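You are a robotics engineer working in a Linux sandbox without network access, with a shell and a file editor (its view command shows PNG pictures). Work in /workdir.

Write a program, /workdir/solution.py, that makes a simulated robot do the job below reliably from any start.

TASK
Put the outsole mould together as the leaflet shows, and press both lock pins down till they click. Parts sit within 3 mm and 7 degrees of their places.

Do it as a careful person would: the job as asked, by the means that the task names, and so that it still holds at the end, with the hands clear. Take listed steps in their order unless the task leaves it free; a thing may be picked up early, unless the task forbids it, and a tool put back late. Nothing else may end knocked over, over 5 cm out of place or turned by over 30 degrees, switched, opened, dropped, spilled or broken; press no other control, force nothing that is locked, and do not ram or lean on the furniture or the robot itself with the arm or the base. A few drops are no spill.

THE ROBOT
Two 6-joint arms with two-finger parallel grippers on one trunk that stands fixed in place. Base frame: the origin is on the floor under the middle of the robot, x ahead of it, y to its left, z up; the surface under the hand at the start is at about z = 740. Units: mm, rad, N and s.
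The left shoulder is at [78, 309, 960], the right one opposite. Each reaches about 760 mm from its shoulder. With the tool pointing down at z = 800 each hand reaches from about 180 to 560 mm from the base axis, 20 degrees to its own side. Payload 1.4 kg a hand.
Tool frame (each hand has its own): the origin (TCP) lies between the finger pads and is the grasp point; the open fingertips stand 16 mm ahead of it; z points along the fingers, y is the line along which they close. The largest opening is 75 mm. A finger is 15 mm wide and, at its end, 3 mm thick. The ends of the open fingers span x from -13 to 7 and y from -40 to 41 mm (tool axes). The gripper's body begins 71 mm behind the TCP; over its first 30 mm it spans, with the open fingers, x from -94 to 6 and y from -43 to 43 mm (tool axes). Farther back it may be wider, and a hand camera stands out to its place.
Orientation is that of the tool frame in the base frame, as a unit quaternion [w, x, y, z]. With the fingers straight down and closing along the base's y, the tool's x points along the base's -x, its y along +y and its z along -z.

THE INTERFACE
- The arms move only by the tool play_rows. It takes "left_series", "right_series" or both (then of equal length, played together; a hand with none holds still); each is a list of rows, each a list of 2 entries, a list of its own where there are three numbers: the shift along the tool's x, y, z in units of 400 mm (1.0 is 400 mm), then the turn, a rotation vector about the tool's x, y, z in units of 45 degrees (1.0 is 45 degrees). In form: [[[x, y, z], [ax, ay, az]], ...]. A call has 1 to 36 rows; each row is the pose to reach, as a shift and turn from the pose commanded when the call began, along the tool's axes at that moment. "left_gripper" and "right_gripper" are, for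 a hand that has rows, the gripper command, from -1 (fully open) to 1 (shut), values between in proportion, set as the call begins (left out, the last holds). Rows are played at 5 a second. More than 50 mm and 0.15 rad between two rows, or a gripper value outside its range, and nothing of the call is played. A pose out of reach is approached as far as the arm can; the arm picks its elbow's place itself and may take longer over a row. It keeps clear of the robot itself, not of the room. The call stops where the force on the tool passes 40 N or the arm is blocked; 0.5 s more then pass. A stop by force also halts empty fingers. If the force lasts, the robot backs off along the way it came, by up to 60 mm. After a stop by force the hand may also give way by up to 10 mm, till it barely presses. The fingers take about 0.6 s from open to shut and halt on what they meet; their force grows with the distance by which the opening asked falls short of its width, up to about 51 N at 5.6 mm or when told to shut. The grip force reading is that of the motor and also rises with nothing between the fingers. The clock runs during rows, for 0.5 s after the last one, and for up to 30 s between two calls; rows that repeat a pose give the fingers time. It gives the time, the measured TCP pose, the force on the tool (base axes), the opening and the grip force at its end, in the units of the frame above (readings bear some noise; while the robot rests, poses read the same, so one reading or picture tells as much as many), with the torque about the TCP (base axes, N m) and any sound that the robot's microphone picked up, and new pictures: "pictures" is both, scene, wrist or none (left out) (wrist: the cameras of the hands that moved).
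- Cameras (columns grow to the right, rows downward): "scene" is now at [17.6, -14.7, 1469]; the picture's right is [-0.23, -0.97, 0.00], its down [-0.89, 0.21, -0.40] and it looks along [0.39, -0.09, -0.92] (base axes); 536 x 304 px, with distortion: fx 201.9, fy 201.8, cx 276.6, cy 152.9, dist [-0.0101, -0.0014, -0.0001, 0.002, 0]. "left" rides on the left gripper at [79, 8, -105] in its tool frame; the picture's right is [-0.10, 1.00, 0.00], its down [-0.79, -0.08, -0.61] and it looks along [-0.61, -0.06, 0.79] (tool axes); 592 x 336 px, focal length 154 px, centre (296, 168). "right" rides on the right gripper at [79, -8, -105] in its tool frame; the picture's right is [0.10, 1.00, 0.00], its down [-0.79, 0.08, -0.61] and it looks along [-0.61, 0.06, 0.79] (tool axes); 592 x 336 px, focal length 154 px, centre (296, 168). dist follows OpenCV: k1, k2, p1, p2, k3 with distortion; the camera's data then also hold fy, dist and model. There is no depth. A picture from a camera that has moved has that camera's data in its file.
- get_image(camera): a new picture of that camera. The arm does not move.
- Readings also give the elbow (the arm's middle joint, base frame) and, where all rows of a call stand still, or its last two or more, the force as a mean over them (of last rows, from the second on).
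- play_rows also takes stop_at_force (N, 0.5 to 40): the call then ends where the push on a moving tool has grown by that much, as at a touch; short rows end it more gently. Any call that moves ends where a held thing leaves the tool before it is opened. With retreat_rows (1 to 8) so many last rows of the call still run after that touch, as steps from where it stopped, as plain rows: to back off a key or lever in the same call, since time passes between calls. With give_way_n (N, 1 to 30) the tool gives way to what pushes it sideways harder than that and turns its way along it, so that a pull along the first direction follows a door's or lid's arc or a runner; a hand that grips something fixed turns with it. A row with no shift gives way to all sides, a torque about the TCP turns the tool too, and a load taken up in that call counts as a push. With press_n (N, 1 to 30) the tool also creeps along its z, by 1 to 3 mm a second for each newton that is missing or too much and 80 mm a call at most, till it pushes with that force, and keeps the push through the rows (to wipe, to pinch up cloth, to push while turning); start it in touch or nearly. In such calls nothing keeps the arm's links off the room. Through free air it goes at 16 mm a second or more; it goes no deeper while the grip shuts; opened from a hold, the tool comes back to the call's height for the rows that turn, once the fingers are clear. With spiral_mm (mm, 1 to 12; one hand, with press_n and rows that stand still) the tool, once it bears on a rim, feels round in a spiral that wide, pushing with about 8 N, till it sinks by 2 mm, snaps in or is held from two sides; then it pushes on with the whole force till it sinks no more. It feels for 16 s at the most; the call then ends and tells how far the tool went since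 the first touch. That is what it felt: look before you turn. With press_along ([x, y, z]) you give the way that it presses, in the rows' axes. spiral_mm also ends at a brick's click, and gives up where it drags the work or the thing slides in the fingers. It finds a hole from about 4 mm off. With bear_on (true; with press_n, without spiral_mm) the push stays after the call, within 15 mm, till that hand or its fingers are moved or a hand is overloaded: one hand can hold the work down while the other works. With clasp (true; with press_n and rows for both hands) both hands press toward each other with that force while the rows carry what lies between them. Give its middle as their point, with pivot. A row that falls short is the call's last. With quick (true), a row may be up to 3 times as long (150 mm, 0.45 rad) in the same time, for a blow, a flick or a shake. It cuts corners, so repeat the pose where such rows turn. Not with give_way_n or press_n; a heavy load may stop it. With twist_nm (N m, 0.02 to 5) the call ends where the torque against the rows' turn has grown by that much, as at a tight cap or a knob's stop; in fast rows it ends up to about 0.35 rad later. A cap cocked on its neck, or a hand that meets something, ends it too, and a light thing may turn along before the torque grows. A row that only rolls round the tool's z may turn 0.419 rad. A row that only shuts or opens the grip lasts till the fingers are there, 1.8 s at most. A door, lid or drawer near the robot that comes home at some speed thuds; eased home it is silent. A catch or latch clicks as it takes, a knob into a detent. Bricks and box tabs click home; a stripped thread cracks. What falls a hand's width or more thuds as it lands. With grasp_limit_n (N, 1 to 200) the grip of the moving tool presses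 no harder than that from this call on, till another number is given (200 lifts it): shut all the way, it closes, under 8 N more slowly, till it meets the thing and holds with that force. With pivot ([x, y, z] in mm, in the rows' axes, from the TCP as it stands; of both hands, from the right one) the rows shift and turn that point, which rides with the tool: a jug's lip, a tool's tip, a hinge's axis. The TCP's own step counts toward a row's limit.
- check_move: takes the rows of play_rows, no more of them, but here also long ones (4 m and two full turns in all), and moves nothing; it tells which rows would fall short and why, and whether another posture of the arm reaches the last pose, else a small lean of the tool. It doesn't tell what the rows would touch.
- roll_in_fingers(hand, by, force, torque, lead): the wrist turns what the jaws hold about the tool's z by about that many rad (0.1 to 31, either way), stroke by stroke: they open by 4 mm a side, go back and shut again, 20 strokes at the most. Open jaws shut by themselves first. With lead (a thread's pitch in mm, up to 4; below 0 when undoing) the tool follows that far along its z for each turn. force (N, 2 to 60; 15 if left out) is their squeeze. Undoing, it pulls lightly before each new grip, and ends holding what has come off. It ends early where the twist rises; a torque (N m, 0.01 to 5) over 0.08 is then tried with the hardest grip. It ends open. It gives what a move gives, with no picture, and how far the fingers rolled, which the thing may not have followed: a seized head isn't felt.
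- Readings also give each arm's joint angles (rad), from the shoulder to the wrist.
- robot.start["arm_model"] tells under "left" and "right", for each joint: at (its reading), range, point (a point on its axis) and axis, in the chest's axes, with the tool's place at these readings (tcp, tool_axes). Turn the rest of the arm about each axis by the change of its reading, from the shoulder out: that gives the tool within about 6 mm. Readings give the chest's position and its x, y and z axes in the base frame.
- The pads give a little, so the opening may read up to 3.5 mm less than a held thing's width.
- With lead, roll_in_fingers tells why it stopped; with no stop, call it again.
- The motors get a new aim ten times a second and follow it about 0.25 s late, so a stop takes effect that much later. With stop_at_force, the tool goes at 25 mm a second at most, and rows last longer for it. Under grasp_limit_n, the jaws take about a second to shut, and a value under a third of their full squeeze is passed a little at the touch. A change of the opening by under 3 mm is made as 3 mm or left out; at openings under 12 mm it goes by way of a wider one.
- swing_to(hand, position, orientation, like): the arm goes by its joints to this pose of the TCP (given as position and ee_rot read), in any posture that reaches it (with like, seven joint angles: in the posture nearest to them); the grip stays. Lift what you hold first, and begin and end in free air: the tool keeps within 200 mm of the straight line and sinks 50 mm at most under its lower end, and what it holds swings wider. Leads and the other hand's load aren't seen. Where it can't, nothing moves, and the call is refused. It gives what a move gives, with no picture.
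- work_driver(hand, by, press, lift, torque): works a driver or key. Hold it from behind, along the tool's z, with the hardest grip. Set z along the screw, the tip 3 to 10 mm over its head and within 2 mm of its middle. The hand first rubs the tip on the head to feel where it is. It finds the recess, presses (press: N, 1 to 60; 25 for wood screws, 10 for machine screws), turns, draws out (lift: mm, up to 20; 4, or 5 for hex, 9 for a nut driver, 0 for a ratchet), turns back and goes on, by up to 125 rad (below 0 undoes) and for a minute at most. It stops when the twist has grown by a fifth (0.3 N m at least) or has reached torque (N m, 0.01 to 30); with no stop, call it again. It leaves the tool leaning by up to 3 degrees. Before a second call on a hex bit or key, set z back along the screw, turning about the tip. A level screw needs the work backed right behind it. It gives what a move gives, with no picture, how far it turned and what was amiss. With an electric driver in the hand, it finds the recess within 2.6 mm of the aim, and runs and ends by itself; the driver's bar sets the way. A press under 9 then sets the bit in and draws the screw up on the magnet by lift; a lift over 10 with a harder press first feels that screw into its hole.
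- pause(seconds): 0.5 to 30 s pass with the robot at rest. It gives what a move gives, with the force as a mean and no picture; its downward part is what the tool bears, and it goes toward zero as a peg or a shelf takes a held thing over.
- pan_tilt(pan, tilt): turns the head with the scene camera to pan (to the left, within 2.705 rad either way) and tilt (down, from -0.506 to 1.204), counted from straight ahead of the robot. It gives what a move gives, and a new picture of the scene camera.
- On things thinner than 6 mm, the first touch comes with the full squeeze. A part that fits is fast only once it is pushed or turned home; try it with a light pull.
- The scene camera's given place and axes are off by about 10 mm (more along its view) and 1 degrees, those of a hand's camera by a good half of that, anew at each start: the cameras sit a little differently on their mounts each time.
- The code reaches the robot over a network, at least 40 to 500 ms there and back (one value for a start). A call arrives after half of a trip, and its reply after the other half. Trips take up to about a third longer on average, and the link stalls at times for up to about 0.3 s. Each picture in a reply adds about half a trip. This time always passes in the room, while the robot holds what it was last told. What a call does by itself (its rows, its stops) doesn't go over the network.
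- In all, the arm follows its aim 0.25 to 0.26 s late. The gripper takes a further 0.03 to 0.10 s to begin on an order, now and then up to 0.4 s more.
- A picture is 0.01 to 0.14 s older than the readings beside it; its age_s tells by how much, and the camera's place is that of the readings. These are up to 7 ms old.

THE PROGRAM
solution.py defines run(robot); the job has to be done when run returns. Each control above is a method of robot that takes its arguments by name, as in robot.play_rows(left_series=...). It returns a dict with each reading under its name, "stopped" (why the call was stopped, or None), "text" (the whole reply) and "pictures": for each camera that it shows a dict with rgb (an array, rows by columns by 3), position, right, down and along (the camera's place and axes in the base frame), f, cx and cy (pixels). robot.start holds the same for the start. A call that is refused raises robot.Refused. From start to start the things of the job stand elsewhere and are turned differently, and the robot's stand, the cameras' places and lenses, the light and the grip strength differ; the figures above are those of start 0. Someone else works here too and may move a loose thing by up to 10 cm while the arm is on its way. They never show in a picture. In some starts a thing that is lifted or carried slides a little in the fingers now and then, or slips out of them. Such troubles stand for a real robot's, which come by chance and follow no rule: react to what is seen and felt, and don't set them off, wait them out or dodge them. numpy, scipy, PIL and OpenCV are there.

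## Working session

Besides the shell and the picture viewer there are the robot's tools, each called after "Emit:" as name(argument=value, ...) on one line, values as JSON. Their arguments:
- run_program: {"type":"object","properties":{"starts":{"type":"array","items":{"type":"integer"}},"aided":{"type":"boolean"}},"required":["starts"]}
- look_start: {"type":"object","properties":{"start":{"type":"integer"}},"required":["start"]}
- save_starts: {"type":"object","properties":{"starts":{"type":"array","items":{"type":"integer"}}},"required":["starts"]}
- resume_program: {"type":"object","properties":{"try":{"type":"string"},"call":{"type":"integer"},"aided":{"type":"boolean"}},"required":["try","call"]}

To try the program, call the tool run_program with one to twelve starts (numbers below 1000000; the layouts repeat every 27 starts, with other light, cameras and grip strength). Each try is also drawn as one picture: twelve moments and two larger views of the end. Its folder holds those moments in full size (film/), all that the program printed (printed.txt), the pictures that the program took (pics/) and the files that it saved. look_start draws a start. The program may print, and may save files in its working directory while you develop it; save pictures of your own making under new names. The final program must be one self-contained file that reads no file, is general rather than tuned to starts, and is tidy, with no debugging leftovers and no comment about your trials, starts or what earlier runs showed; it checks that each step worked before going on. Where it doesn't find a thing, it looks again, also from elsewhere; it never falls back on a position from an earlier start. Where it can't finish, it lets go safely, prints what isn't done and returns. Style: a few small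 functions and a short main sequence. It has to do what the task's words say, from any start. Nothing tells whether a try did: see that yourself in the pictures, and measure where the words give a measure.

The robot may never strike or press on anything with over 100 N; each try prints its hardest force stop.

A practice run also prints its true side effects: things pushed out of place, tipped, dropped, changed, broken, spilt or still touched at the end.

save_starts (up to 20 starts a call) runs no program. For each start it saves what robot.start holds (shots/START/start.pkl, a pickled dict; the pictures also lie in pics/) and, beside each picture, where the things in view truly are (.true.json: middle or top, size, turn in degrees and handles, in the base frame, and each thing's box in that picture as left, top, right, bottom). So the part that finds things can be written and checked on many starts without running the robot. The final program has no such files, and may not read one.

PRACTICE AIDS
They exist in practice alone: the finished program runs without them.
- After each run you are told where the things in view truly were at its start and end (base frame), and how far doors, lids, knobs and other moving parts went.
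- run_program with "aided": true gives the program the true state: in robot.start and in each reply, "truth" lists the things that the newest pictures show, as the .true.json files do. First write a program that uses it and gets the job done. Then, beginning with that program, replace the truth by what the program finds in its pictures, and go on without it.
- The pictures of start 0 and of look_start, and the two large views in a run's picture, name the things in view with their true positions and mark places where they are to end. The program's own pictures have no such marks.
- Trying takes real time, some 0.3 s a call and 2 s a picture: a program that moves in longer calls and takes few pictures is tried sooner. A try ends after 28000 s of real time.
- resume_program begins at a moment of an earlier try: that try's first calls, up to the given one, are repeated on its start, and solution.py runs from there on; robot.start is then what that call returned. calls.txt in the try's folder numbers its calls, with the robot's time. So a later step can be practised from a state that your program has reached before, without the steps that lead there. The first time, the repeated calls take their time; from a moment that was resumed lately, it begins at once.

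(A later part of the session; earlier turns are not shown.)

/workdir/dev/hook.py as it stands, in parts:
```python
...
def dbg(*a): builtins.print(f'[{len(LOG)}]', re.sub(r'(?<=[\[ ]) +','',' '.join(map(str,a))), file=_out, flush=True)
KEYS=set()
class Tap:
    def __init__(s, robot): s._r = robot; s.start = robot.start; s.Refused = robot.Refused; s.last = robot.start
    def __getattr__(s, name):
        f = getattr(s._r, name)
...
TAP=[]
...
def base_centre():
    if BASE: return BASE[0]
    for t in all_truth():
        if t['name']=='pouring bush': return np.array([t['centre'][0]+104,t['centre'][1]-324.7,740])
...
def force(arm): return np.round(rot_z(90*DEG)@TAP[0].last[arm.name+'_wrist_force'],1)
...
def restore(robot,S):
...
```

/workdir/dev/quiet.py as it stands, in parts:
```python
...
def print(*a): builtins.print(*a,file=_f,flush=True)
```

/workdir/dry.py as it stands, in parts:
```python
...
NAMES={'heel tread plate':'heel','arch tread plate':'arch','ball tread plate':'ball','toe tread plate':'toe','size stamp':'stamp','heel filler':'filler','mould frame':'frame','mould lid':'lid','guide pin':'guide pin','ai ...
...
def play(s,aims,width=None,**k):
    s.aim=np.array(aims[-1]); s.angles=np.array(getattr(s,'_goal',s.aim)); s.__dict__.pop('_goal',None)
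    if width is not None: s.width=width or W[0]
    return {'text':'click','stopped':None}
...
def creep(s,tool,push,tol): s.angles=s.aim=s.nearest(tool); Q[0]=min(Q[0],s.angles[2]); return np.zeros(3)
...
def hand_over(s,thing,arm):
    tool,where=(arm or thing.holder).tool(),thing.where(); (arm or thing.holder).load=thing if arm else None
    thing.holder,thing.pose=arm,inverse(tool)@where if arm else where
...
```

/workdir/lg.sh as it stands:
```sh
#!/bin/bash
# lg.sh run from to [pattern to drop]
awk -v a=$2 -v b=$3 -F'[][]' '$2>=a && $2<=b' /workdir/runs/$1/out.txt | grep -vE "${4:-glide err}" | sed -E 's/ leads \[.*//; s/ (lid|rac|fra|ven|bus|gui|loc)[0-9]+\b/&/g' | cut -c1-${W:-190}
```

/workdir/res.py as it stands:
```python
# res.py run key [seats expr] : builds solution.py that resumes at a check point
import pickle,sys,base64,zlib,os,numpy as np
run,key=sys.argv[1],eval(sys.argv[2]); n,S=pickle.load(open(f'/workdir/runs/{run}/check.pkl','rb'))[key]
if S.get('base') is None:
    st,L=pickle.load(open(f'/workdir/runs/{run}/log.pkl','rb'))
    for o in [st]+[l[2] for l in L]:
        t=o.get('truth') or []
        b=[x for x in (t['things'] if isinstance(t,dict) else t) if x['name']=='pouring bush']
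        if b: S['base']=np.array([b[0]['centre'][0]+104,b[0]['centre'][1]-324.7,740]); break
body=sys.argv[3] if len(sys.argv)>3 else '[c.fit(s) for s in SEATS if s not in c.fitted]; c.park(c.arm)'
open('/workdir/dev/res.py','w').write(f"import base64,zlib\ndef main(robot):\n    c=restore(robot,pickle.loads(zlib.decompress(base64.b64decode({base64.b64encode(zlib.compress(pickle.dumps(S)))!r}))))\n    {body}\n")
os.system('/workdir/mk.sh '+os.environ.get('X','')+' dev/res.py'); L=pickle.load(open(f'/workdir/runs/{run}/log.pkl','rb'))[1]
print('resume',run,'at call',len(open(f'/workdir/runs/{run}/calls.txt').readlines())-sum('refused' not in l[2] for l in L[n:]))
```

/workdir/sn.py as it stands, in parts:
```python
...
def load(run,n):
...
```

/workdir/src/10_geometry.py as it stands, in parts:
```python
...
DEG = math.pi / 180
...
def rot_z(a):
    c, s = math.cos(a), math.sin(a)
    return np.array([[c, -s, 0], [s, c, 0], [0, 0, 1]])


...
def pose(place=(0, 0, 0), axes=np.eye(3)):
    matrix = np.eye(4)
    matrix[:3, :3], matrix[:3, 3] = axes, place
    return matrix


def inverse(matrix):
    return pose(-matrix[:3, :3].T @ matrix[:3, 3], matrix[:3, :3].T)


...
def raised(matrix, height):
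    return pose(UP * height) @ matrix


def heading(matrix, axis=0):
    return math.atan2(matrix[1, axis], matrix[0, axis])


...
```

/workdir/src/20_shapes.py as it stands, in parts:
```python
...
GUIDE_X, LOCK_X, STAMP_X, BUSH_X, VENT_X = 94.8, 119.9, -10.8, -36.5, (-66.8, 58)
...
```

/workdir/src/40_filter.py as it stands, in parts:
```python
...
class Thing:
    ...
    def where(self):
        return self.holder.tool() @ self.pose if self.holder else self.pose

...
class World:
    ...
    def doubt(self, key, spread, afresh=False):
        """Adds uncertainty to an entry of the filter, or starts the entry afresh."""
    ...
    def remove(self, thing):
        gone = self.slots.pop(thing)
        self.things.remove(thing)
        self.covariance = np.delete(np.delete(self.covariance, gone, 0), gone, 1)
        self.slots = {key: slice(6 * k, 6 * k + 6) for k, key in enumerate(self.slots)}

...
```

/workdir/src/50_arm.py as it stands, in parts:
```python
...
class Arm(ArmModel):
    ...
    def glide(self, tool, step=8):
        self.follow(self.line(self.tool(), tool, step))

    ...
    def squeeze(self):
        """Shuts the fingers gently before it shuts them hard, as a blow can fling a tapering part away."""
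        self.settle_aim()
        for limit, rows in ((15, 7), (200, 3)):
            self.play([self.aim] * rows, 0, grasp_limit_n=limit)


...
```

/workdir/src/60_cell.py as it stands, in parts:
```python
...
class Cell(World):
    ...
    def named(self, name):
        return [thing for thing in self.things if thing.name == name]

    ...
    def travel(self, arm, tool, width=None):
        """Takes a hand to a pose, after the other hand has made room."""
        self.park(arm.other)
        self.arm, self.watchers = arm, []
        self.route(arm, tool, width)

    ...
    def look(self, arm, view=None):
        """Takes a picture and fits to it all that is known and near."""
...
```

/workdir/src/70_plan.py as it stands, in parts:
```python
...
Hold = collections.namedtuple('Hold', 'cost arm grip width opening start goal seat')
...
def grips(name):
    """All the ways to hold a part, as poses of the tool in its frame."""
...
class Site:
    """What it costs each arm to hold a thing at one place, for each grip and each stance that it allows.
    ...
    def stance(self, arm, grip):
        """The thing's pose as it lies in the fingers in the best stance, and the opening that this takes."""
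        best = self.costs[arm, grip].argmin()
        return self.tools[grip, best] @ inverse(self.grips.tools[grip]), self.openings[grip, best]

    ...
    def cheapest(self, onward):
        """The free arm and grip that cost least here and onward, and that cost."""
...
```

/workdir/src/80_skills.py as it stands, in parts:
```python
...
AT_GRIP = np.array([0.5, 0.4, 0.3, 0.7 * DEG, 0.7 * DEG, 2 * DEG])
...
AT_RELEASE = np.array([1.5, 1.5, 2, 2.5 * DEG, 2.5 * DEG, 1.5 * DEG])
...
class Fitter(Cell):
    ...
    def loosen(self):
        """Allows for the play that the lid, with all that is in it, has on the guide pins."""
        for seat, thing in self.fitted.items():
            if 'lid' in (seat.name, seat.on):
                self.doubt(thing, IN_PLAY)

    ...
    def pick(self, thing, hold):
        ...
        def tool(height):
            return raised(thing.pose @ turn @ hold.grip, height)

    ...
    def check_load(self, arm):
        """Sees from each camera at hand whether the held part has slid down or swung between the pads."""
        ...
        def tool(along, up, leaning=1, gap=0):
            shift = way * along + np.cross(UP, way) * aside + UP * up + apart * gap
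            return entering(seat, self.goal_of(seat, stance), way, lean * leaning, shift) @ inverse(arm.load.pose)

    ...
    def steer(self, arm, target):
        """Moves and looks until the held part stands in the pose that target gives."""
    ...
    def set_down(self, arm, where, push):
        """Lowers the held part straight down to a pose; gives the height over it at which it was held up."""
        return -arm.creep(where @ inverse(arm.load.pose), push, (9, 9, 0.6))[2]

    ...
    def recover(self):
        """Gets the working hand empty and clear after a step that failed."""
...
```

```bash
cd /workdir; cat > res3.py <<'E'
# res3.py run picturecall exp.py : STATE at a picture call (made from the last check point and the snapshot)
import pickle,sys,base64,zlib,os,numpy as np
run,n=sys.argv[1],int(sys.argv[2]); d=f'/workdir/runs/{run}/'
C=pickle.load(open(d+'check.pkl','rb')); S=max((v for v in C.values() if v[0]<=n),key=lambda v:v[0])[1]
P=pickle.load(open(d+'snap.pkl','rb'))[n]; K=pickle.load(open(d+'kin.pkl','rb'))
assert [t[0] for t in P['things']]==[t[0] for t in S['things']]
S['things'],S['cov']=P['things'],np.float64(P['cov'])
for h,a in P['arms'].items():
    S['arms'][h].update(a); k=[k for k in K if k[1]==h and k[0]>n]
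    S['arms'][h]['aim']=k[0][2] if k else [k for k in K if k[1]==h][-1][2]; S['arms'][h]['travel']=np.zeros(6)
open('/workdir/dev/res.py','w').write(f"import base64,zlib\nSTATE=pickle.loads(zlib.decompress(base64.b64decode({base64.b64encode(zlib.compress(pickle.dumps(S)))!r})))\n")
os.system('/workdir/mk.sh dev/res.py '+' '.join(sys.argv[3:]))
print('resume',run,'at call',n,len(open(d+'calls.txt').readlines()))
E
cat mk.sh; sed -n 668,675p runs/062_start9/calls.txt | cut -c1-200
cat > dev/tr.py <<'E'
def tr():
    t=TAP[0].last.get('truth') or []; B=base_centre(); out=''
    for x in (t['things'] if isinstance(t,dict) else t):
        n=NAMES.get(x['name'])
        if n in('vent','lock pin','lid','frame','bush','guide pin'):
            p=rot_z(90*DEG)@(x['centre']-B)
            if p[2]>30 or n=='vent': out+=f"{n[:2]}({p[0]:.0f},{p[1]:.0f},{p[2]-30*(n=='lock pin'):.0f})t{x['tilt']}"+(f"y{x['yaw']:.0f} " if n in('vent','bush','lock pin','guide pin') else ' ')
    return out
def say(*a): dbg('@@',*a,tr()); builtins.print(*a,tr())
E
cat > dev/x_a.py <<'E'
def main(robot):
    c=restore(robot,STATE); a=c.arm; t=a.load
    say('start')
    c.hand_over(t,None)
    w=a.width
    for k in range(1,4):
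        a.play([a.aim],w+8); say('open',k)
E
python3 res3.py 062_start9 672 dev/tr.py dev/x_a.py
```

```text
#!/bin/bash
cd /workdir; cat src/*.py dev/hook.py "$@" > solution.py; python3 -m py_compile solution.py
668 1426.5 s play_rows
669 1427.4 s play_rows
670 1428.2 s swing_to
671 1429.0 s play_rows
672 1430.4 s play_rows
673 1433.0 s play_rows
674 1434.6 s play_rows
675 1435.4 s swing_to
resume 062_start9 at call 672 856
```

Emit:
resume_program(try="062_start9", call=672, aided=true)

```text
start 9: the program ran to its end; ended at 1433 s after 3 calls; force stops 0; side effects: none; picture: runs/063_start9/film.png
truly, at the start (base frame, mm): heel tread plate middle [499.0, -316.0, 752.0], turned -119.0 degrees; arch tread plate middle [626.0, -303.0, 747.0], turned -26.0 degrees; ball tread plate middle [598.0, -213.0, 747.0], turned 155.0 degrees; toe tread plate middle [426.0, -215.0, 747.0], turned -171.0 degrees; heel filler middle [353.0, -169.0, 745.0], turned -159.0 degrees; mould frame middle [407.0, 10.0, 751.0], turned -90.0 degrees; mould lid middle [503.0, 221.0, 755.0], turned 5.0 degrees; guide pin middle [617.0, 335.0, 782.0], turned -90.0 degrees; air vent middle [403.0, 335.0, 776.0], turned -90.0 degrees; guide pin middle [577.0, 335.0, 782.0], turned -90.0 degrees; air vent middle [369.0, 335.0, 776.0], turned -90.0 degrees; pouring bush middle [443.0, 335.0, 779.0], turned -90.0 degrees; lock pin middle [477.0, 102.0, 750.0], turned 8.0 degrees; lock pin middle [324.0, 310.0, 750.0], turned 140.0 degrees; yellow sandal middle [427.0, 595.0, 760.0], turned -5.0 degrees; shoe box lid flap middle [502.0, 680.0, 741.0], turned to 0.0 degrees (shut 90.0, open 0.0)
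truly, at the end (base frame, mm): heel tread plate middle [547.0, 63.0, 775.0], turned -91.0 degrees; arch tread plate middle [549.0, 22.0, 770.0], turned -90.0 degrees; ball tread plate middle [547.0, -14.0, 770.0], turned -90.0 degrees; toe tread plate middle [546.0, -49.0, 770.0], turned -89.0 degrees; heel filler middle [547.0, 64.0, 783.0], turned -129.0 degrees; mould frame middle [547.0, 10.0, 779.0], turned -90.0 degrees; mould lid middle [547.0, 9.0, 805.0], turned -90.0 degrees; guide pin middle [547.0, 104.0, 780.0], turned -124.0 degrees; air vent middle [464.0, -14.0, 747.0], turned 82.0 degrees; guide pin middle [547.0, -84.0, 780.0], turned -146.0 degrees; air vent middle [548.0, 75.0, 800.0], turned -90.0 degrees; pouring bush middle [548.0, 45.0, 803.0], turned -151.0 degrees; lock pin middle [549.0, -110.0, 809.0], turned -123.0 degrees; lock pin middle [324.0, 310.0, 750.0], turned 140.0 degrees; mould leaflet middle [786.0, 87.0, 873.0], turned -97.0 degrees
truly, parts that move: shoe box lid flap turns from 90 (shut) to 0 (open) degrees: 0 at the start, 0 to 0 on the way, 0 at the end
start fr(0,-0,39)t0 li(1,-0,65)t0 gu(-94,0,40)t0y-124 ve(59,1,60)t0y-120 gu(94,-0,40)t1y-146 ve(-65,1,60)t0y-90 bu(-35,1,63)t0y-151 lo(120,-0,52)t1y-117 
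open 1 fr(0,-0,39)t0 li(1,-0,65)t0 gu(-94,0,40)t0y-124 ve(24,-83,7)t90y82 gu(94,-0,40)t1y-146 ve(-65,1,60)t0y-90 bu(-35,1,63)t0y-151 lo(120,2,39)t5y-123 
open 2 fr(0,-0,39)t0 li(1,-0,65)t0 gu(-94,0,40)t0y-124 ve(24,-83,7)t90y82 gu(94,-0,40)t1y-146 ve(-65,1,60)t0y-90 bu(-35,1,63)t0y-151 lo(120,2,39)t5y-123 
open 3 fr(0,-0,39)t0 li(1,-0,65)t0 gu(-94,0,40)t0y-124 ve(24,-83,7)t90y82 gu(94,-0,40)t1y-146 ve(-65,1,60)t0y-90 bu(-35,1,63)t0y-151 lo(120,2,39)t5y-123
```

```bash
cd /workdir; cat > dev/x_a.py <<'E'
def main(robot):
    c=restore(robot,STATE); a=c.arm; t=a.load
    say('start'); R=t.where()[:3,:3]
    for z in (47,45,43,41,39,37):
        c.set_down(a,pose((*t.where()[:2,3],z),R),4); say('z',z,np.round(t.where()[:3,3],1),force(a))
    c.hand_over(t,None)
    w=a.width
    a.play([a.aim],w+8); say('open')
E
./mk.sh dev/res.py dev/tr.py dev/x_a.py
```

```text
(no output)
```

Emit:
resume_program(try="062_start9", call=672, aided=true)

```text
start 9: the program ran to its end; ended at 1461 s after 32 calls; force stops 0; side effects: none; picture: runs/064_start9/film.png
truly, at the start (base frame, mm): heel tread plate middle [499.0, -316.0, 752.0], turned -119.0 degrees; arch tread plate middle [626.0, -303.0, 747.0], turned -26.0 degrees; ball tread plate middle [598.0, -213.0, 747.0], turned 155.0 degrees; toe tread plate middle [426.0, -215.0, 747.0], turned -171.0 degrees; heel filler middle [353.0, -169.0, 745.0], turned -159.0 degrees; mould frame middle [407.0, 10.0, 751.0], turned -90.0 degrees; mould lid middle [503.0, 221.0, 755.0], turned 5.0 degrees; guide pin middle [617.0, 335.0, 782.0], turned -90.0 degrees; air vent middle [403.0, 335.0, 776.0], turned -90.0 degrees; guide pin middle [577.0, 335.0, 782.0], turned -90.0 degrees; air vent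 middle [369.0, 335.0, 776.0], turned -90.0 degrees; pouring bush middle [443.0, 335.0, 779.0], turned -90.0 degrees; lock pin middle [477.0, 102.0, 750.0], turned 8.0 degrees; lock pin middle [324.0, 310.0, 750.0], turned 140.0 degrees; yellow sandal middle [427.0, 595.0, 760.0], turned -5.0 degrees; shoe box lid flap middle [502.0, 680.0, 741.0], turned to 0.0 degrees (shut 90.0, open 0.0)
truly, at the end (base frame, mm): mould frame middle [547.0, 10.0, 779.0], turned -90.0 degrees; mould lid middle [547.0, 9.0, 805.0], turned -90.0 degrees; guide pin middle [547.0, 104.0, 780.0], turned -124.0 degrees; air vent middle [548.0, -49.0, 800.0], turned -120.0 degrees; guide pin middle [547.0, -84.0, 780.0], turned -146.0 degrees; air vent middle [548.0, 75.0, 800.0], turned -90.0 degrees; pouring bush middle [548.0, 45.0, 803.0], turned -151.0 degrees; lock pin middle [547.0, -109.0, 811.0], turned -117.0 degrees; lock pin middle [324.0, 310.0, 750.0], turned 140.0 degrees; mould leaflet middle [786.0, 87.0, 873.0], turned -97.0 degrees
truly, parts that move: shoe box lid flap turns from 90 (shut) to 0 (open) degrees: 0 at the start, 0 to 0 on the way, 0 at the end
start fr(0,-0,39)t0 li(1,-0,65)t0 gu(-94,0,40)t0y-124 ve(59,1,60)t0y-120 gu(94,-0,40)t1y-146 ve(-65,1,60)t0y-90 bu(-35,1,63)t0y-151 lo(120,-0,52)t1y-117 
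z 47 [119.7   0.8  46.5] [-0.3 -0.2 -0.9] fr(0,-0,39)t0 li(1,-0,65)t0 gu(-94,0,40)t0y-124 ve(59,1,60)t0y-120 gu(94,-0,40)t1y-146 ve(-65,1,60)t0y-90 bu(-35,1,63)t0y-151 lo(120,-0,48)t1y-117 
z 45 [119.9   0.4  43.2] [-0.4 -0.9  0.3] fr(0,-0,39)t0 li(1,-0,65)t0 gu(-94,0,40)t0y-124 ve(59,1,60)t0y-120 gu(94,-0,40)t1y-146 ve(-65,1,60)t0y-90 bu(-35,1,63)t0y-151 lo(119,-0,46)t1y-117 
z 43 [119.9   0.7  43.4] [-0.3  0.7  1.5] fr(0,-0,39)t0 li(1,-0,65)t0 gu(-94,0,40)t0y-124 ve(59,1,60)t0y-120 gu(94,-0,40)t1y-146 ve(-65,1,60)t0y-90 bu(-35,1,63)t0y-151 lo(119,-0,46)t1y-117 
z 41 [119.4   0.6  42. ] [0.4 1.  0.6] fr(0,-0,39)t0 li(1,-0,65)t0 gu(-94,0,40)t0y-124 ve(59,1,60)t0y-120 gu(94,-0,40)t1y-146 ve(-65,1,60)t0y-90 bu(-35,1,63)t0y-151 lo(119,-0,43)t0y-117 
z 39 [119.3   1.1  40.6] [1.  0.6 0.1] fr(0,-0,39)t0 li(1,-0,65)t0 gu(-94,0,40)t0y-124 ve(59,1,60)t0y-120 gu(94,-0,40)t1y-146 ve(-65,1,60)t0y-90 bu(-35,1,63)t0y-151 lo(119,-0,42)t0y-117 
z 37 [118.8   0.8  39.2] [0.2 0.3 2.3] fr(0,-0,39)t0 li(1,-0,65)t0 gu(-94,0,40)t0y-124 ve(59,1,60)t0y-120 gu(94,-0,40)t1y-146 ve(-65,1,60)t0y-90 bu(-35,1,63)t0y-151 lo(119,-0,41)t0y-117 
open fr(0,-0,39)t0 li(1,-0,65)t0 gu(-94,0,40)t0y-124 ve(59,1,60)t0y-120 gu(94,-0,40)t1y-146 ve(-65,1,60)t0y-90 bu(-35,1,63)t0y-151 lo(119,-0,41)t0y-117
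```

```bash
cd /workdir; W=200 ./lg.sh 062_start13 1286 1323 "glide err|look" | sed -E 's/G\([^)]*\)t[0-9]+ //g; s/V\([^)]*\)t[0-9]+y-?[0-9]+ //g'; python3 - <<'E'
import cv2,numpy as np,pickle
st,LOG=pickle.load(open('/workdir/runs/062_start9/log.pkl','rb'))
ims=[]
for n in (640,641,653,654,671,672):
    o=LOG[n-1][2]
    for k,p in o['pictures'].items():
        im=p['rgb'][...,::-1]; 
        r=np.log(im[...,2]+6.)-np.log(im[...,1]+6.); m=cv2.blur(r,(9,9)); y,x=np.unravel_index(m.argmax(),m.shape)
        c=cv2.getRectSubPix(im,(70,100),(float(x),float(y+20))); ims.append(cv2.resize(c,None,fx=4,fy=4,interpolation=cv2.INTER_CUBIC))
cv2.imwrite('/workdir/v/pin.png',np.hstack(ims))
E
```

```text
[1293]  urge lag [-0.7 1.6 1.6] [0.3 0.3 -0. ] F [0.4 -0.4 2. ] T [119.3 4.3 120.8] L(120,-0,43)t3 
[1294]  urge lag [0.8 -2. -1.1] [-0.4 -0.3 0.1] F [1.2 -1.9 2.7] T [120.8 0.8 119.7] L(121,-2,42)t6 
[1295]  urge lag [-0.6 0.3 -1.5] [0.1 0.1 0.1] F [-0.5 1.5 6.7] T [119.4 3. 118.1] L(121,-0,41)t3 
[1296]  urge lag [-0.1 -0.3 -5.7] [-0.4 -0.1 -0.1] F [1.5 -3. 6.7] T [119.9 2.4 112.5] L(120,-1,35)t3 
[1297]  urge lag [-1.8 2.2 -1.6] [0.3 0.4 -0.1] F [-2.2 3.9 10. ] T [118.2 5. 110.8] L(119,1,34)t2 
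[1298]  urge lag [-1.3 1.3 -1.3] [0.3 0.3 0.1] F [-1.4 -0.5 12.8] T [118.7 4.1 109.6] L(120,-0,34)t1 
[1299]  urge lag [-1. 0.8 -1.8] [0.2 0.2 -0.2] F [1.6 -2.2 17.9] T [119. 3.6 107.8] L(120,-0,33)t1 
[1300] SOUND heard: snap
[1300]  urge lag [0.5 -1.1 -15.3] [-0.8 -0.2 -0.1] F [-1.1 1.8 16.8] T [120.5 1.6 92.5] L(119,-0,16)t3 
[1301]  urge lag [-2.4 2.6 1.1] [0.4 0.5 -0. ] F [2.1 -4.1 2.4] T [118.1 4.2 93.6] L(119,-0,16)t1 
[1304] == pressed True lock pin [119.7 -0.8 15.7] yaw 0.0 up [0.8 -0.8] true err [0.9 -1.2 0.7] yaw 257 tilt 1 L(119,-0,16)t1 
[1304] == press lock pin [-118.6 -2. 43.1] yaw 0.5 up [3.7 -2.2] true err [-0.9 -1.1 1. ] yaw 242 tilt 7
[1311]  urge lag [1. 1.9 1.9] [0.5 -0.2 0. ] F [0.1 0.3 3. ] T [-112.3 1.3 120.7] L(-116,-1,42)t6 
[1312]  urge lag [-1.6 -3.7 -1.7] [-0.9 0.4 -0. ] F [0.4 2.1 4.5] T [-114.9 -4.4 119.1] L(-117,-4,42)t9 
[1313]  urge lag [-1. -2.6 -4.1] [-0.9 0.4 -0.1] F [0.2 -1.1 5.4] T [-114.2 -3.3 115. ] L(-117,-4,38)t9 
[1314]  urge lag [-0.6 -0.5 -2.3] [-0.2 0.1 -0. ] F [1.4 3.2 9.4] T [-113.8 -1.2 112.6] L(-117,-3,35)t7 
[1315]  urge lag [-0.3 0. -1.5] [0.2 0.1 -0. ] F [-1.1 -1.6 11.9] T [-113.5 -0.6 111.2] L(-117,-2,35)t6 
[1316]  urge lag [-0.3 0.9 -0.9] [0.1 0.1 -0. ] F [-1.9 -1.7 14.3] T [-113.5 0.2 110.3] L(-117,-2,34)t5 
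[1317]  urge lag [-0.4 1.7 -1.9] [0.6 0.2 -0. ] F [-1.5 -1.1 16.9] T [-113.7 1. 108.4] L(-117,-1,33)t4 
[1318]  urge lag [-1.3 0.7 -8.7] [-0.5 0.7 0. ] F [-1. 0.4 16.3] T [-114.5 0.1 99.7] L(-118,-1,24)t5 
[1319] SOUND heard: snap
[1319]  urge lag [-1.9 1.9 -7.9] [0.5 0.6 0.1] F [-1. 4.1 20.1] T [-115.1 1.2 91.7] L(-119,0,16)t3 
[1320]  urge lag [-1.3 2.1 2.5] [0.5 0.4 0.1] F [-0.9 -0.7 3.9] T [-116.4 3.3 94.2] L(-119,0,16)t1 
[1323] == pressed True lock pin [-119.6 -1.4 15.8] yaw -0.1 up [0.1 -0.2] true err [-0.8 -1.6 0.8] yaw 242 tilt 1 L(-119,0,16)t1 
[1323] ===== mend
```

View /workdir/v/pin.png

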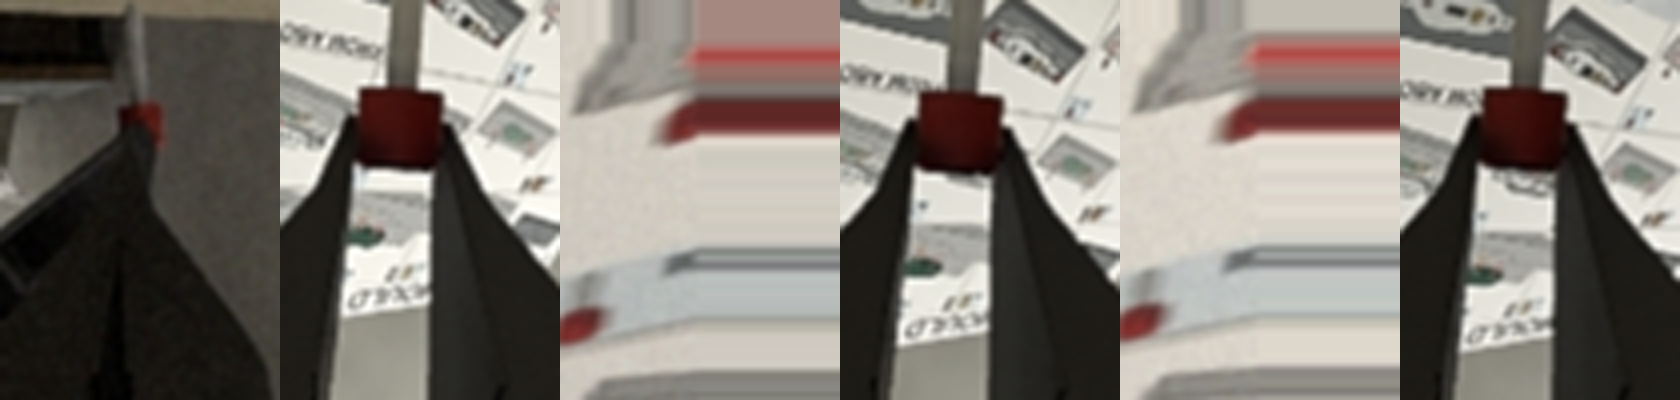

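```bash
cd /workdir; cat >> dev/tr.py <<'E'
def true_things(name):
    t=TAP[0].last.get('truth') or []; B=base_centre()
    return [(rot_z(90*DEG)@(x['centre']-B),x) for x in (t['things'] if isinstance(t,dict) else t) if NAMES.get(x['name'])==name]
def vents_in():
    return sum(abs(p[2]-60)<1.5 and abs(p[1])<4 and x['tilt']<8 for p,x in true_things('vent'))
def short():
    out=''
    for n in('lid','lock pin','vent'):
        for p,x in true_things(n):
            if p[2]>30 or n=='vent': out+=f"{n[:2]}({p[0]:.0f},{p[1]:.0f},{p[2]-30*(n=='lock pin'):.0f})t{x['tilt']}"+(f"y{x['yaw']:.0f} " if n=='vent' else ' ')
    return out
E
cat > dev/x_a.py <<'E'
def main(robot):
    c=restore(robot,STATE); a=c.arm; t=a.load; c.watchers=[a.other]; R=pose(axes=rot_z(heading(t.where())))[:3,:3]; rng=np.random.default_rng(2)
    def st(d,tip): return pose((LOCK_X+d[0],d[1],tip),R)
    n0=vents_in()
    for k in range(12):
        d=rng.uniform(-1.2,1.2,2)
        c.loosen(); a.creep(st(d,50.5)@inverse(t.pose),4,(.6,.6,1.5)); before=short()
        p=t.pose.copy(); w=a.width; T=a.tool(); c.hand_over(t,None); a.play([a.aim]*2,w+8)
        builtins.print(k,np.round(d,1),before.split('ve')[0],'->',short())
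        if vents_in()==0: break
        z=max(q[2]-30 for q,x in true_things('lock pin'))
        t.pose=st((0,0),z-1.5); c.doubt(t,AT_RELEASE/2)
        a.glide(t.pose@inverse(p)); a.glide(t.pose@inverse(p)); a.squeeze(); c.hand_over(t,a); c.doubt(t,AT_GRIP*2)
        a.creep(st((0,0),53)@inverse(t.pose),12,(9,9,1.5)); c.check_load(a)
E
./mk.sh dev/res.py dev/tr.py dev/x_a.py
```

```text
(no output)
```

Emit:
resume_program(try="062_start9", call=672, aided=true)

```text
start 9: the program ran to its end; ended at 1698 s after 245 calls; force stops 0; side effects: none; picture: runs/065_start9/film.png
truly, at the start (base frame, mm): heel tread plate middle [499.0, -316.0, 752.0], turned -119.0 degrees; arch tread plate middle [626.0, -303.0, 747.0], turned -26.0 degrees; ball tread plate middle [598.0, -213.0, 747.0], turned 155.0 degrees; toe tread plate middle [426.0, -215.0, 747.0], turned -171.0 degrees; heel filler middle [353.0, -169.0, 745.0], turned -159.0 degrees; mould frame middle [407.0, 10.0, 751.0], turned -90.0 degrees; mould lid middle [503.0, 221.0, 755.0], turned 5.0 degrees; guide pin middle [617.0, 335.0, 782.0], turned -90.0 degrees; air vent middle [403.0, 335.0, 776.0], turned -90.0 degrees; guide pin middle [577.0, 335.0, 782.0], turned -90.0 degrees; air vent middle [369.0, 335.0, 776.0], turned -90.0 degrees; pouring bush middle [443.0, 335.0, 779.0], turned -90.0 degrees; lock pin middle [477.0, 102.0, 750.0], turned 8.0 degrees; lock pin middle [324.0, 310.0, 750.0], turned 140.0 degrees; yellow sandal middle [427.0, 595.0, 760.0], turned -5.0 degrees; shoe box lid flap middle [502.0, 680.0, 741.0], turned to 0.0 degrees (shut 90.0, open 0.0)
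truly, at the end (base frame, mm): mould frame middle [547.0, 10.0, 779.0], turned -90.0 degrees; mould lid middle [548.0, 11.0, 805.0], turned -90.0 degrees; guide pin middle [547.0, 104.0, 780.0], turned -124.0 degrees; air vent middle [455.0, -132.0, 747.0], turned -58.0 degrees; guide pin middle [548.0, -84.0, 780.0], turned -146.0 degrees; air vent middle [372.0, 191.0, 747.0], turned -63.0 degrees; pouring bush middle [548.0, 47.0, 803.0], turned -150.0 degrees; lock pin middle [569.0, -106.0, 795.0], turned -61.0 degrees; lock pin middle [324.0, 310.0, 750.0], turned 140.0 degrees; mould leaflet middle [786.0, 87.0, 873.0], turned -97.0 degrees
truly, parts that move: shoe box lid flap turns from 90 (shut) to 0 (open) degrees: 0 at the start, 0 to 0 on the way, 0 at the end
0 [-0.6 -0.5] li(1,-0,65)t0 lo(120,-1,51)t1  -> li(1,-0,65)t0 lo(120,-0,43)t1 ve(59,-0,60)t0y-120 ve(-65,1,60)t0y-91 
1 [ 0.8 -1. ] li(1,-0,65)t0 lo(120,-1,53)t2  -> li(1,-0,65)t0 lo(121,-0,43)t3 ve(59,-0,60)t0y-120 ve(-65,1,60)t0y-91 
2 [0.2 0.5] li(1,-0,65)t0 lo(120,-0,52)t1  -> li(1,-0,65)t0 lo(120,-0,43)t1 ve(59,1,60)t0y-120 ve(-65,1,60)t0y-90 
3 [-0.7 -1.1] li(1,-0,65)t0 lo(119,-2,50)t1  -> li(1,-0,65)t0 lo(119,-1,43)t2 ve(59,-0,60)t0y-120 ve(-65,1,60)t0y-91 
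4 [-0.5  0.4] li(1,-0,65)t0 lo(119,-1,53)t2  -> li(1,-0,65)t0 lo(119,-1,43)t3 ve(59,-0,60)t0y-120 ve(-65,2,60)t0y-91 
5 [ 0.1 -0.8] li(1,-0,65)t0 lo(119,-1,53)t2  -> li(1,-0,65)t0 lo(119,-1,43)t3 ve(59,1,60)t0y-120 ve(-65,2,60)t0y-91 
6 [-0.2  0.4] li(1,-0,65)t0 lo(121,-0,53)t3  -> li(1,-0,65)t0 lo(121,-1,43)t4 ve(59,1,60)t0y-120 ve(-65,2,60)t0y-90 
7 [-0.2  0.3] li(1,-0,65)t0 lo(120,-1,51)t1  -> li(1,-0,65)t0 lo(120,-1,43)t2 ve(59,-0,60)t0y-120 ve(-65,2,60)t0y-91 
8 [1.1 0.4] li(1,-0,65)t0 lo(121,-0,52)t1  -> li(1,-0,65)t0 lo(121,-0,43)t4 ve(59,1,60)t0y-120 ve(-65,1,60)t0y-90 
9 [-0.3 -0.8] li(1,-0,65)t0 lo(120,-2,52)t1  -> li(1,-0,65)t0 lo(119,-0,31)t0 ve(59,-0,60)t0y-120 ve(-65,1,60)t0y-90 
10 [-0.4  0. ] li(-1,1,65)t0 lo(119,-0,102)t3  -> li(-1,1,65)t0 lo(116,22,26)t136 ve(142,-92,7)t90y-58 ve(-181,-175,7)t90y-63
```

```bash
cd /workdir; cat > dev/x_a.py <<'E'
def main(robot):
    c=restore(robot,STATE); a=c.arm; t=a.load; R=pose(axes=rot_z(heading(t.where())))[:3,:3]
    def st(d,tip): return pose((LOCK_X+d[0],d[1],tip),R)
    a.glide(raised(a.tool(),30))
    lid=c.named('lid')[0]
    for x in list(c.things):
        if x.name in('vent','bush'): c.remove(x)
    site=Site(c,lid,lid.pose); site.least[0]=np.inf; site.costs[0]=np.inf
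    k,g,cost=site.cheapest(site.grips.costs); start,opening=site.stance(k,g)
    c.pick(lid,Hold(cost,c.arms[k],site.grips.tools[g],site.grips.widths[g],opening,start,None,None)); say('lid up')
    c.travel(a,st((0,0),75)@inverse(t.pose)); c.check_load(a)
    for k in range(4):
        c.steer(a,lambda:st((0,0),55)); left=c.set_down(a,st((0,0),46),3); c.look(a); before=short()
        p=t.pose.copy(); w=a.width; c.hand_over(t,None); a.play([a.aim]*2,w+8)
        builtins.print(k,round(left,1),before,'->',short())
        z=max(q[2]-30 for q,x in true_things('lock pin'))
        t.pose=st((0,0),z-1.5); c.doubt(t,AT_RELEASE/2); c.look(a)
        a.glide(t.pose@inverse(p)); a.glide(t.pose@inverse(p)); a.squeeze(); c.hand_over(t,a); c.doubt(t,AT_GRIP*2)
        for _ in range(3):
            a.glide(st((0,0),max(t.where()[2,3],35)+8)@inverse(t.pose)); builtins.print('   up',force(a),short())
        c.check_load(a)
E
./mk.sh dev/res.py dev/tr.py dev/x_a.py
```

```text
(no output)
```

Emit:
resume_program(try="062_start9", call=672, aided=true)

```text
start 9: the program ran to its end; ended at 1592 s after 117 calls; force stops 0; side effects: md lid is still touched; md lock0 is still touched; picture: runs/066_start9/film.png
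truly, at the start (base frame, mm): heel tread plate middle [499.0, -316.0, 752.0], turned -119.0 degrees; arch tread plate middle [626.0, -303.0, 747.0], turned -26.0 degrees; ball tread plate middle [598.0, -213.0, 747.0], turned 155.0 degrees; toe tread plate middle [426.0, -215.0, 747.0], turned -171.0 degrees; heel filler middle [353.0, -169.0, 745.0], turned -159.0 degrees; mould frame middle [407.0, 10.0, 751.0], turned -90.0 degrees; mould lid middle [503.0, 221.0, 755.0], turned 5.0 degrees; guide pin middle [617.0, 335.0, 782.0], turned -90.0 degrees; air vent middle [403.0, 335.0, 776.0], turned -90.0 degrees; guide pin middle [577.0, 335.0, 782.0], turned -90.0 degrees; air vent middle [369.0, 335.0, 776.0], turned -90.0 degrees; pouring bush middle [443.0, 335.0, 779.0], turned -90.0 degrees; lock pin middle [477.0, 102.0, 750.0], turned 8.0 degrees; lock pin middle [324.0, 310.0, 750.0], turned 140.0 degrees; yellow sandal middle [427.0, 595.0, 760.0], turned -5.0 degrees; shoe box lid flap middle [502.0, 680.0, 741.0], turned to 0.0 degrees (shut 90.0, open 0.0)
truly, at the end (base frame, mm): heel tread plate middle [547.0, 63.0, 775.0], turned -91.0 degrees; arch tread plate middle [549.0, 22.0, 770.0], turned -90.0 degrees; ball tread plate middle [547.0, -14.0, 770.0], turned -90.0 degrees; toe tread plate middle [546.0, -49.0, 770.0], turned -89.0 degrees; size stamp middle [548.0, 20.0, 766.0], turned 56.0 degrees; heel filler middle [547.0, 64.0, 783.0], turned -129.0 degrees; mould frame middle [546.0, 10.0, 779.0], turned -90.0 degrees; mould lid middle [254.0, 443.0, 949.0], turned -61.0 degrees; guide pin middle [547.0, 104.0, 780.0], turned -124.0 degrees; air vent middle [440.0, 132.0, 747.0], turned 110.0 degrees; guide pin middle [547.0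, -84.0, 780.0], turned -147.0 degrees; air vent middle [461.0, 408.0, 747.0], turned -161.0 degrees; pouring bush middle [236.0, 474.0, 948.0], turned -113.0 degrees; lock pin middle [546.0, -109.0, 802.0], turned -115.0 degrees; lock pin middle [324.0, 310.0, 750.0], turned 140.0 degrees; mould leaflet middle [786.0, 87.0, 873.0], turned -97.0 degrees
truly, parts that move: shoe box lid flap turns from 90 (shut) to 0 (open) degrees: 0 at the start, 0 to 0 on the way, 0 at the end
lid up fr(0,-1,39)t0 li(-1,-3,88)t1 gu(-94,0,40)t0y-124 ve(57,-2,82)t1y-120 gu(94,-0,40)t0y-146 ve(-67,-2,83)t1y-90 bu(-37,-2,86)t1y-151 lo(427,-305,175)t54y-163 
0 -0.0 li(-433,-293,211)t32 lo(119,-0,47)t1 ve(-122,-107,7)t90y110 ve(-398,-86,7)t90y-161  -> li(-433,-293,211)t32 lo(119,-0,43)t1 ve(-122,-107,7)t90y110 ve(-398,-86,7)t90y-161 
   up [-1.   2.5 -3. ] li(-433,-293,211)t32 lo(120,-0,50)t1 ve(-122,-107,7)t90y110 ve(-398,-86,7)t90y-161 
   up [-0.3 -0.5 -2.8] li(-433,-293,211)t32 lo(119,-0,56)t1 ve(-122,-107,7)t90y110 ve(-398,-86,7)t90y-161 
   up [ 0.4 -2.7 -2.9] li(-433,-293,211)t32 lo(119,1,64)t1 ve(-122,-107,7)t90y110 ve(-398,-86,7)t90y-161 
1 0.5 li(-433,-293,210)t32 lo(119,-0,47)t1 ve(-122,-107,7)t90y110 ve(-398,-86,7)t90y-161  -> li(-433,-293,210)t32 lo(119,-0,43)t0 ve(-122,-107,7)t90y110 ve(-398,-86,7)t90y-161 
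   up [-1.4  3.7 -1.2] li(-433,-293,210)t32 lo(118,-2,48)t1 ve(-122,-107,7)t90y110 ve(-398,-86,7)t90y-161 
   up [-0.1 -1.4 -1.6] li(-433,-293,210)t32 lo(120,-1,55)t1 ve(-122,-107,7)t90y110 ve(-398,-86,7)t90y-161 
   up [-0.2 -0.1 -2.3] li(-433,-293,210)t32 lo(120,-2,63)t1 ve(-122,-107,7)t90y110 ve(-398,-86,7)t90y-161 
2 -0.1 li(-433,-293,210)t32 lo(119,-0,46)t1 ve(-122,-107,7)t90y110 ve(-398,-86,7)t90y-161  -> li(-433,-293,210)t32 lo(119,-0,43)t1 ve(-122,-107,7)t90y110 ve(-398,-86,7)t90y-161 
   up [-1.6  3.6 -0.9] li(-433,-293,210)t32 lo(120,-3,50)t1 ve(-122,-107,7)t90y110 ve(-398,-86,7)t90y-161 
   up [-1.3 -0.9 -3.9] li(-433,-293,210)t32 lo(120,-4,56)t1 ve(-122,-107,7)t90y110 ve(-398,-86,7)t90y-161 
   up [-0.3  0.  -3. ] li(-433,-293,210)t32 lo(120,-1,64)t2 ve(-122,-107,7)t90y110 ve(-398,-86,7)t90y-161 
3 0.3 li(-433,-293,210)t32 lo(120,-2,47)t3 ve(-122,-107,7)t90y110 ve(-398,-86,7)t90y-161  -> li(-433,-293,210)t32 lo(119,-0,32)t1 ve(-122,-107,7)t90y110 ve(-398,-86,7)t90y-161 
   up [-3.4  7.6 -7. ] li(-433,-293,209)t32 lo(119,-0,32)t1 ve(-122,-107,7)t90y110 ve(-398,-86,7)t90y-161 
   up [-3.2  7.9 -8.5] li(-433,-293,209)t32 lo(119,-1,32)t1 ve(-122,-107,7)t90y110 ve(-398,-86,7)t90y-161 
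   up [-3.   7.4 -7.3] li(-433,-293,209)t32 lo(119,-1,32)t2 ve(-122,-107,7)t90y110 ve(-398,-86,7)t90y-161
```

```bash
cd /workdir; cat > dev/x_a.py <<'E'
def main(robot):
    c=restore(robot,STATE); a=c.arm; t=a.load; R=pose(axes=rot_z(heading(t.where())))[:3,:3]
    def st(d,tip): return pose((LOCK_X+d[0],d[1],tip),R)
    a.glide(raised(a.tool(),30))
    for x in list(c.things):
        if x.name in('vent','bush'): c.remove(x)
    for name in('lid','frame'):
        lid=c.named(name)[0]
        site=Site(c,lid,lid.pose); site.least[0]=np.inf; site.costs[0]=np.inf
        k,g,cost=site.cheapest(site.grips.costs); start,opening=site.stance(k,g)
        c.pick(lid,Hold(cost,c.arms[k],site.grips.tools[g],site.grips.widths[g],opening,start,None,None)); say(name,'up')
        if name=='lid': c.recover()
    c.travel(a,st((0,0),75)@inverse(t.pose)); c.check_load(a)
    c.steer(a,lambda:st((0,0),50))
    for z in range(47,22,-3):
        left=c.set_down(a,st((0,0),z),2.5); builtins.print(z,round(left,1),force(a),short().split('ve')[0])
    c.look(a); w=a.width; c.hand_over(t,None); a.play([a.aim]*2,w+8); builtins.print(short())
E
./mk.sh dev/res.py dev/tr.py dev/x_a.py
```

```text
(no output)
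```

Emit:
resume_program(try="062_start9", call=672, aided=true)

```text
start 9: the program ran to its end; ended at 1621 s after 146 calls; force stops 0; side effects: md frame is still touched; picture: runs/067_start9/film.png
truly, at the start (base frame, mm): heel tread plate middle [499.0, -316.0, 752.0], turned -119.0 degrees; arch tread plate middle [626.0, -303.0, 747.0], turned -26.0 degrees; ball tread plate middle [598.0, -213.0, 747.0], turned 155.0 degrees; toe tread plate middle [426.0, -215.0, 747.0], turned -171.0 degrees; heel filler middle [353.0, -169.0, 745.0], turned -159.0 degrees; mould frame middle [407.0, 10.0, 751.0], turned -90.0 degrees; mould lid middle [503.0, 221.0, 755.0], turned 5.0 degrees; guide pin middle [617.0, 335.0, 782.0], turned -90.0 degrees; air vent middle [403.0, 335.0, 776.0], turned -90.0 degrees; guide pin middle [577.0, 335.0, 782.0], turned -90.0 degrees; air vent middle [369.0, 335.0, 776.0], turned -90.0 degrees; pouring bush middle [443.0, 335.0, 779.0], turned -90.0 degrees; lock pin middle [477.0, 102.0, 750.0], turned 8.0 degrees; lock pin middle [324.0, 310.0, 750.0], turned 140.0 degrees; yellow sandal middle [427.0, 595.0, 760.0], turned -5.0 degrees; shoe box lid flap middle [502.0, 680.0, 741.0], turned to 0.0 degrees (shut 90.0, open 0.0)
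truly, at the end (base frame, mm): heel tread plate middle [547.0, 63.0, 775.0], turned -91.0 degrees; arch tread plate middle [549.0, 22.0, 770.0], turned -90.0 degrees; ball tread plate middle [547.0, -14.0, 770.0], turned -90.0 degrees; toe tread plate middle [546.0, -49.0, 770.0], turned -89.0 degrees; heel filler middle [547.0, 64.0, 783.0], turned -129.0 degrees; mould frame middle [272.0, 447.0, 938.0], turned 28.0 degrees; mould lid middle [383.0, 82.0, 755.0], turned -120.0 degrees; guide pin middle [547.0, 104.0, 780.0], turned -123.0 degrees; guide pin middle [547.0, -84.0, 780.0], turned -146.0 degrees; pouring bush middle [402.0, 114.0, 753.0], turned 178.0 degrees; lock pin middle [548.0, -109.0, 811.0], turned -117.0 degrees; lock pin middle [324.0, 310.0, 750.0], turned 140.0 degrees; mould leaflet middle [786.0, 87.0, 873.0], turned -97.0 degrees; yellow sandal middle [427.0, 595.0, 760.0], turned -5.0 degrees; shoe box lid flap middle [502.0, 680.0, 741.0], turned to 0.0 degrees (shut 90.0, open 0.0); buckle pack middle [577.0, 595.0, 751.0], turned -82.0 degrees
truly, parts that move: shoe box lid flap turns from 90 (shut) to 0 (open) degrees: 0 at the start, 0 to 0 on the way, 0 at the end; shoe box right lid wing turns from 90 (shut) to 0 (open) degrees: 0 at the start, 0 to 0 on the way, 0 at the end
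lid up fr(0,-0,39)t0 li(0,-1,87)t1 gu(-94,0,40)t0y-124 ve(58,-1,81)t1y-120 gu(94,-0,40)t0y-146 ve(-66,-1,82)t1y-90 bu(-37,-1,85)t1y-152 lo(427,-305,175)t55y-163 
frame up fr(1,-0,67)t0 gu(-94,-1,40)t3y-123 ve(-198,-499,-684)t180y112 gu(94,1,40)t4y-146 ve(-141,-147,14)t91y-121 lo(427,-306,175)t55y-163 
47 -0.0 [-0.9  0.2 -0.5] lo(119,-1,48)t1 
44 0.4 [ 0.7  0.4 -0.4] lo(119,-1,45)t1 
41 0.3 [ 0.2  1.6 -1. ] lo(119,-0,43)t0 
38 0.9 [-0.4  2.3  0.1] lo(119,-0,41)t0 
35 2.9 [-0.3  1.3 -0.3] lo(119,-0,41)t0 
32 5.6 [-0.4 -0.5 -0.4] lo(119,-0,41)t1 
29 8.4 [ 0.2 -2.1  0.1] lo(119,1,41)t1 
26 11.4 [ 0.6 -2.7  1.2] lo(119,1,41)t1 
23 14.1 [ 0.6 -1.5 -0.1] lo(119,1,41)t1 
lo(119,1,41)t1
```

```bash
cd /workdir; W=200 ./lg.sh 062_start13 318 362 "glide err"; python3 tl.py 062_start13 318 345 'plate' | cut -c1-220 | awk 'NR%3==0'
```

```text
[320] look l [129. -121. 42.] inn [0.2 -0.5 0.1] bas85 fra87 bal86 toe84 q3 -0.2 | 
[322] look l [128. -122. 24.] inn [0.5 -0.3 0.3] bas83 fra82 bal61 toe89 q3 -0.2 | 
[325]  grip 0 moved [0. 0. 0.] w 56.4 T [128.3 -122.1 24.1]
[326] look l [128. -122. 24.] inn [0.1 -0.1 0.1] bas83 fra86 bal54 toe87 q3 -0.2 | toe [142.1 -112. 0. ] up [-0.1 0.3] yaw 32.7 err [1.2 0.3 0. ]
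[328] look l [130. -121. 52.] inn [-0.5 -0.4 -0.6] bas87 fra93 bal90 toe97 q3 -0.2 | toe [143.3 -111. 27.7] up [-0.1 0.4] yaw 33.0 err [0.4 0.3 -0.3]
[328] == feel toe [0. 1.] 4 0 goal [58.7 0. 23. ]
[330] look l [47. -8. 85.] inn [0.3 -0.5 0.1] bas75 fra81 sta38 arc57 hee83 bal95 toe97 q3 -0.5 | toe [63.8 -8.4 61. ] up [0.3 3.2] yaw 0.0 err [0.4 0.2 0. ]
[333] look l [46. -7. 68.] inn [0. -0.2 -0.3] bas79 fra67 sta50 arc57 hee90 bal90 toe97 q3 -0.5 | toe [63.2 -7.2 44. ] up [-0.1 3.3] yaw -0.3 err [-0.2 0.4 0.1]
[335] look l [45. -8. 57.] inn [0.3 0. 0.5] bas74 fra64 sta58 arc46 hee83 bal84 toe76 q3 -0.5 | toe [62.5 -8.4 33. ] up [-0.2 3.2] yaw 0.0 err [0.1 0.1 0. ]
[336]  urge lag [-2.1 -3. -3.7] [-0.7 1.1 0. ] F [1.9 -2.7 3.2] toe [56.2 -0.3 23.8] up [1.1 4.3] yaw 0.0 err [-1.1 1.4 -2.2] 
[337]  urge lag [-1.1 -1.3 1.8] [-0.8 0.4 0.1] F [-0.8 0. 6.4] toe [57.4 -1.6 24.7] up [0.4 0.8] yaw 0.1 err [0.1 -1.4 -2.3] 
[338]  urge lag [-0.6 -0.7 5.6] [-0.2 -0.1 0.1] F [2.7 4.7 3.4] toe [58.2 -0.7 26.7] up [-0.1 0.2] yaw 0.1 err [0.8 -0.5 -1.3] 
[339]  urge lag [-1.3 -1.4 1.8] [-0.2 0.6 0. ] F [-3.6 -4.8 4.6] toe [57.2 -1.5 25.2] up [0.6 0.2] yaw 0.0 err [-0.1 -0.3 -2.8] 
[341] look l [40. -2. 51.] inn [0.2 -0.8 -0.6] bas77 fra65 sta52 arc57 hee60 bal90 toe90 q3 -0.4 | toe [57.1 -1. 26.1] up [1. 0.1] yaw 0.0 err [-0.1 0.2 -1.9]
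[341] == sunk False [-1.6 -1. 3.1] true err [-0.1 0.2 -1.9] yaw 1 tilt 3
[342] == feel toe [0. 1.] 4 0 goal [58.7 0. 23. ]
[343] == watch [(array([173., -103., 114.]), 60, 294, 36, 60)]
[346] look r [172. -104. 114.] inn [-0.4 -1.2 -0.1] bas81 fra81 fil90 bal96 toe74 q3 1.2 | toe [62.1 -8.9 42.9] up [-0.7 3.6] yaw 0.1 err [-0.4 -0.3 -1.1]
[347] look l [46. -9. 67.] inn [0.5 -0. 0.2] bas74 fra70 sta42 arc52 hee64 bal82 toe97 q3 -0.5 | toe [62.9 -8.9 43.3] up [-2. 3.8] yaw 0.3 err [0.3 -0.3 -0.7]
[347] == slid [-0.6 0.1 -0.9] [-0.1 -2.3 -0.2] toe [62.9 -8.9 43.3] up [-2. 3.8] yaw 0.3 err [0.3 -0.3 -0.7]
[352] look l [46. -7. 56.] inn [-0.7 0.9 0.6] bas70 fra68 sta52 arc53 hee63 bal79 toe79 q3 -0.5 | toe [62.6 -7.4 32. ] up [-0.2 3.8] yaw 0.1 err [0.2 -0.8 -1. ]
[353]  urge lag [-2.8 -2.7 -2.7] [-0.2 1.2 -0.1] F [0.4 -4.7 3.8] toe [55.5 0.2 24.7] up [1.2 3.8] yaw -0.1 err [-1.7 1.9 -1.3] 
[354]  urge lag [-0.9 -0.7 2.8] [-0.6 0.2 0. ] F [-0.8 0.6 7.9] toe [57.8 -1. 25.7] up [0.2 0.6] yaw 0.0 err [0.5 0.3 -2.2] 
[355]  urge lag [-1. -0.4 4.9] [-0.4 0.4 0.1] F [3.5 4.7 8.1] toe [57.6 -0.5 25.8] up [0.4 0.4] yaw 0.1 err [0.3 -0.3 -2.2] 
[356]  urge lag [-1. -0.7 3.2] [-0.2 0.6 -0.2] F [-0.5 0.6 5.9] toe [57.5 -0.9 25.8] up [0.6 0.2] yaw -0.2 err [0.2 0.3 -2.2] 
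[358] look r [173. -105. 113.] inn [-0.2 0.1 0.4] bas80 fra83 fil88 toe100 q3 1.2 | toe [57. -1.1 26.6] up [-0.1 0.3] yaw -0.2 err [-0.4 0.1 -1.4]
[359] look l [41. -2. 51.] inn [0.2 -0.3 0.1] bas76 fra65 sta59 arc46 hee61 bal88 toe84 q3 -0.5 | toe [57.6 -1.2 26.8] up [-0.9 0.3] yaw -0.1 err [0.1 -0. -1.2]
[359] == sunk False [-1.2 -1.2 3.8] true err [0.1 -0. -1.2] yaw 1 tilt 3
[360] == feel toe [0. 1.] 4 0 goal [58.7 0. 23. ]
[360] == watch [(array([173., -105., 113.]), 56, 295, 35, 60)]
320 play_ l 1 F(-3,-2,1)   hee(-53,0,35)y0t0 arc(-12,1,30)y0t0 bal(24,-1,30)y0t0 toe(141,-112,7)y31t0
323 swing l 0 F(-1,0,0)   hee(-53,0,35)y0t0 arc(-12,1,30)y0t0 bal(24,-1,30)y0t0 toe(141,-112,7)y31t0
326 play_ l 1 F(-0,-0,0)   hee(-53,0,35)y0t0 arc(-12,1,30)y0t0 bal(24,-1,30)y0t0 toe(141,-113,7)y34t0
329 play_ l 15 F(-0,-1,0)   hee(-53,0,35)y0t0 arc(-12,1,30)y0t0 bal(24,-1,30)y0t0 toe(63,-9,68)y0t3
332 swing l 0 F(-0,-1,0)   hee(-53,0,35)y0t0 arc(-12,1,30)y0t0 bal(24,-1,30)y0t0 toe(63,-8,51)y0t3
335 play_ l 1 F(1,0,1)   hee(-53,0,35)y0t0 arc(-12,1,30)y0t0 bal(24,-1,30)y0t0 toe(62,-9,40)y0t3
338 play_ l 7 F(3,5,3)   hee(-53,0,35)y2t0 arc(-12,1,30)y2t0 bal(23,0,30)y2t0 toe(57,-1,35)y1t4
341 play_ l 1 F(1,2,0)   hee(-53,0,35)y1t0 arc(-12,1,30)y1t0 bal(23,0,30)y2t0 toe(57,-2,35)y1t3
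344 play_ l 3 F(-3,-4,1)   hee(-53,0,35)y2t0 arc(-12,1,30)y2t0 bal(23,0,30)y2t0 toe(62,-9,51)y1t5
```

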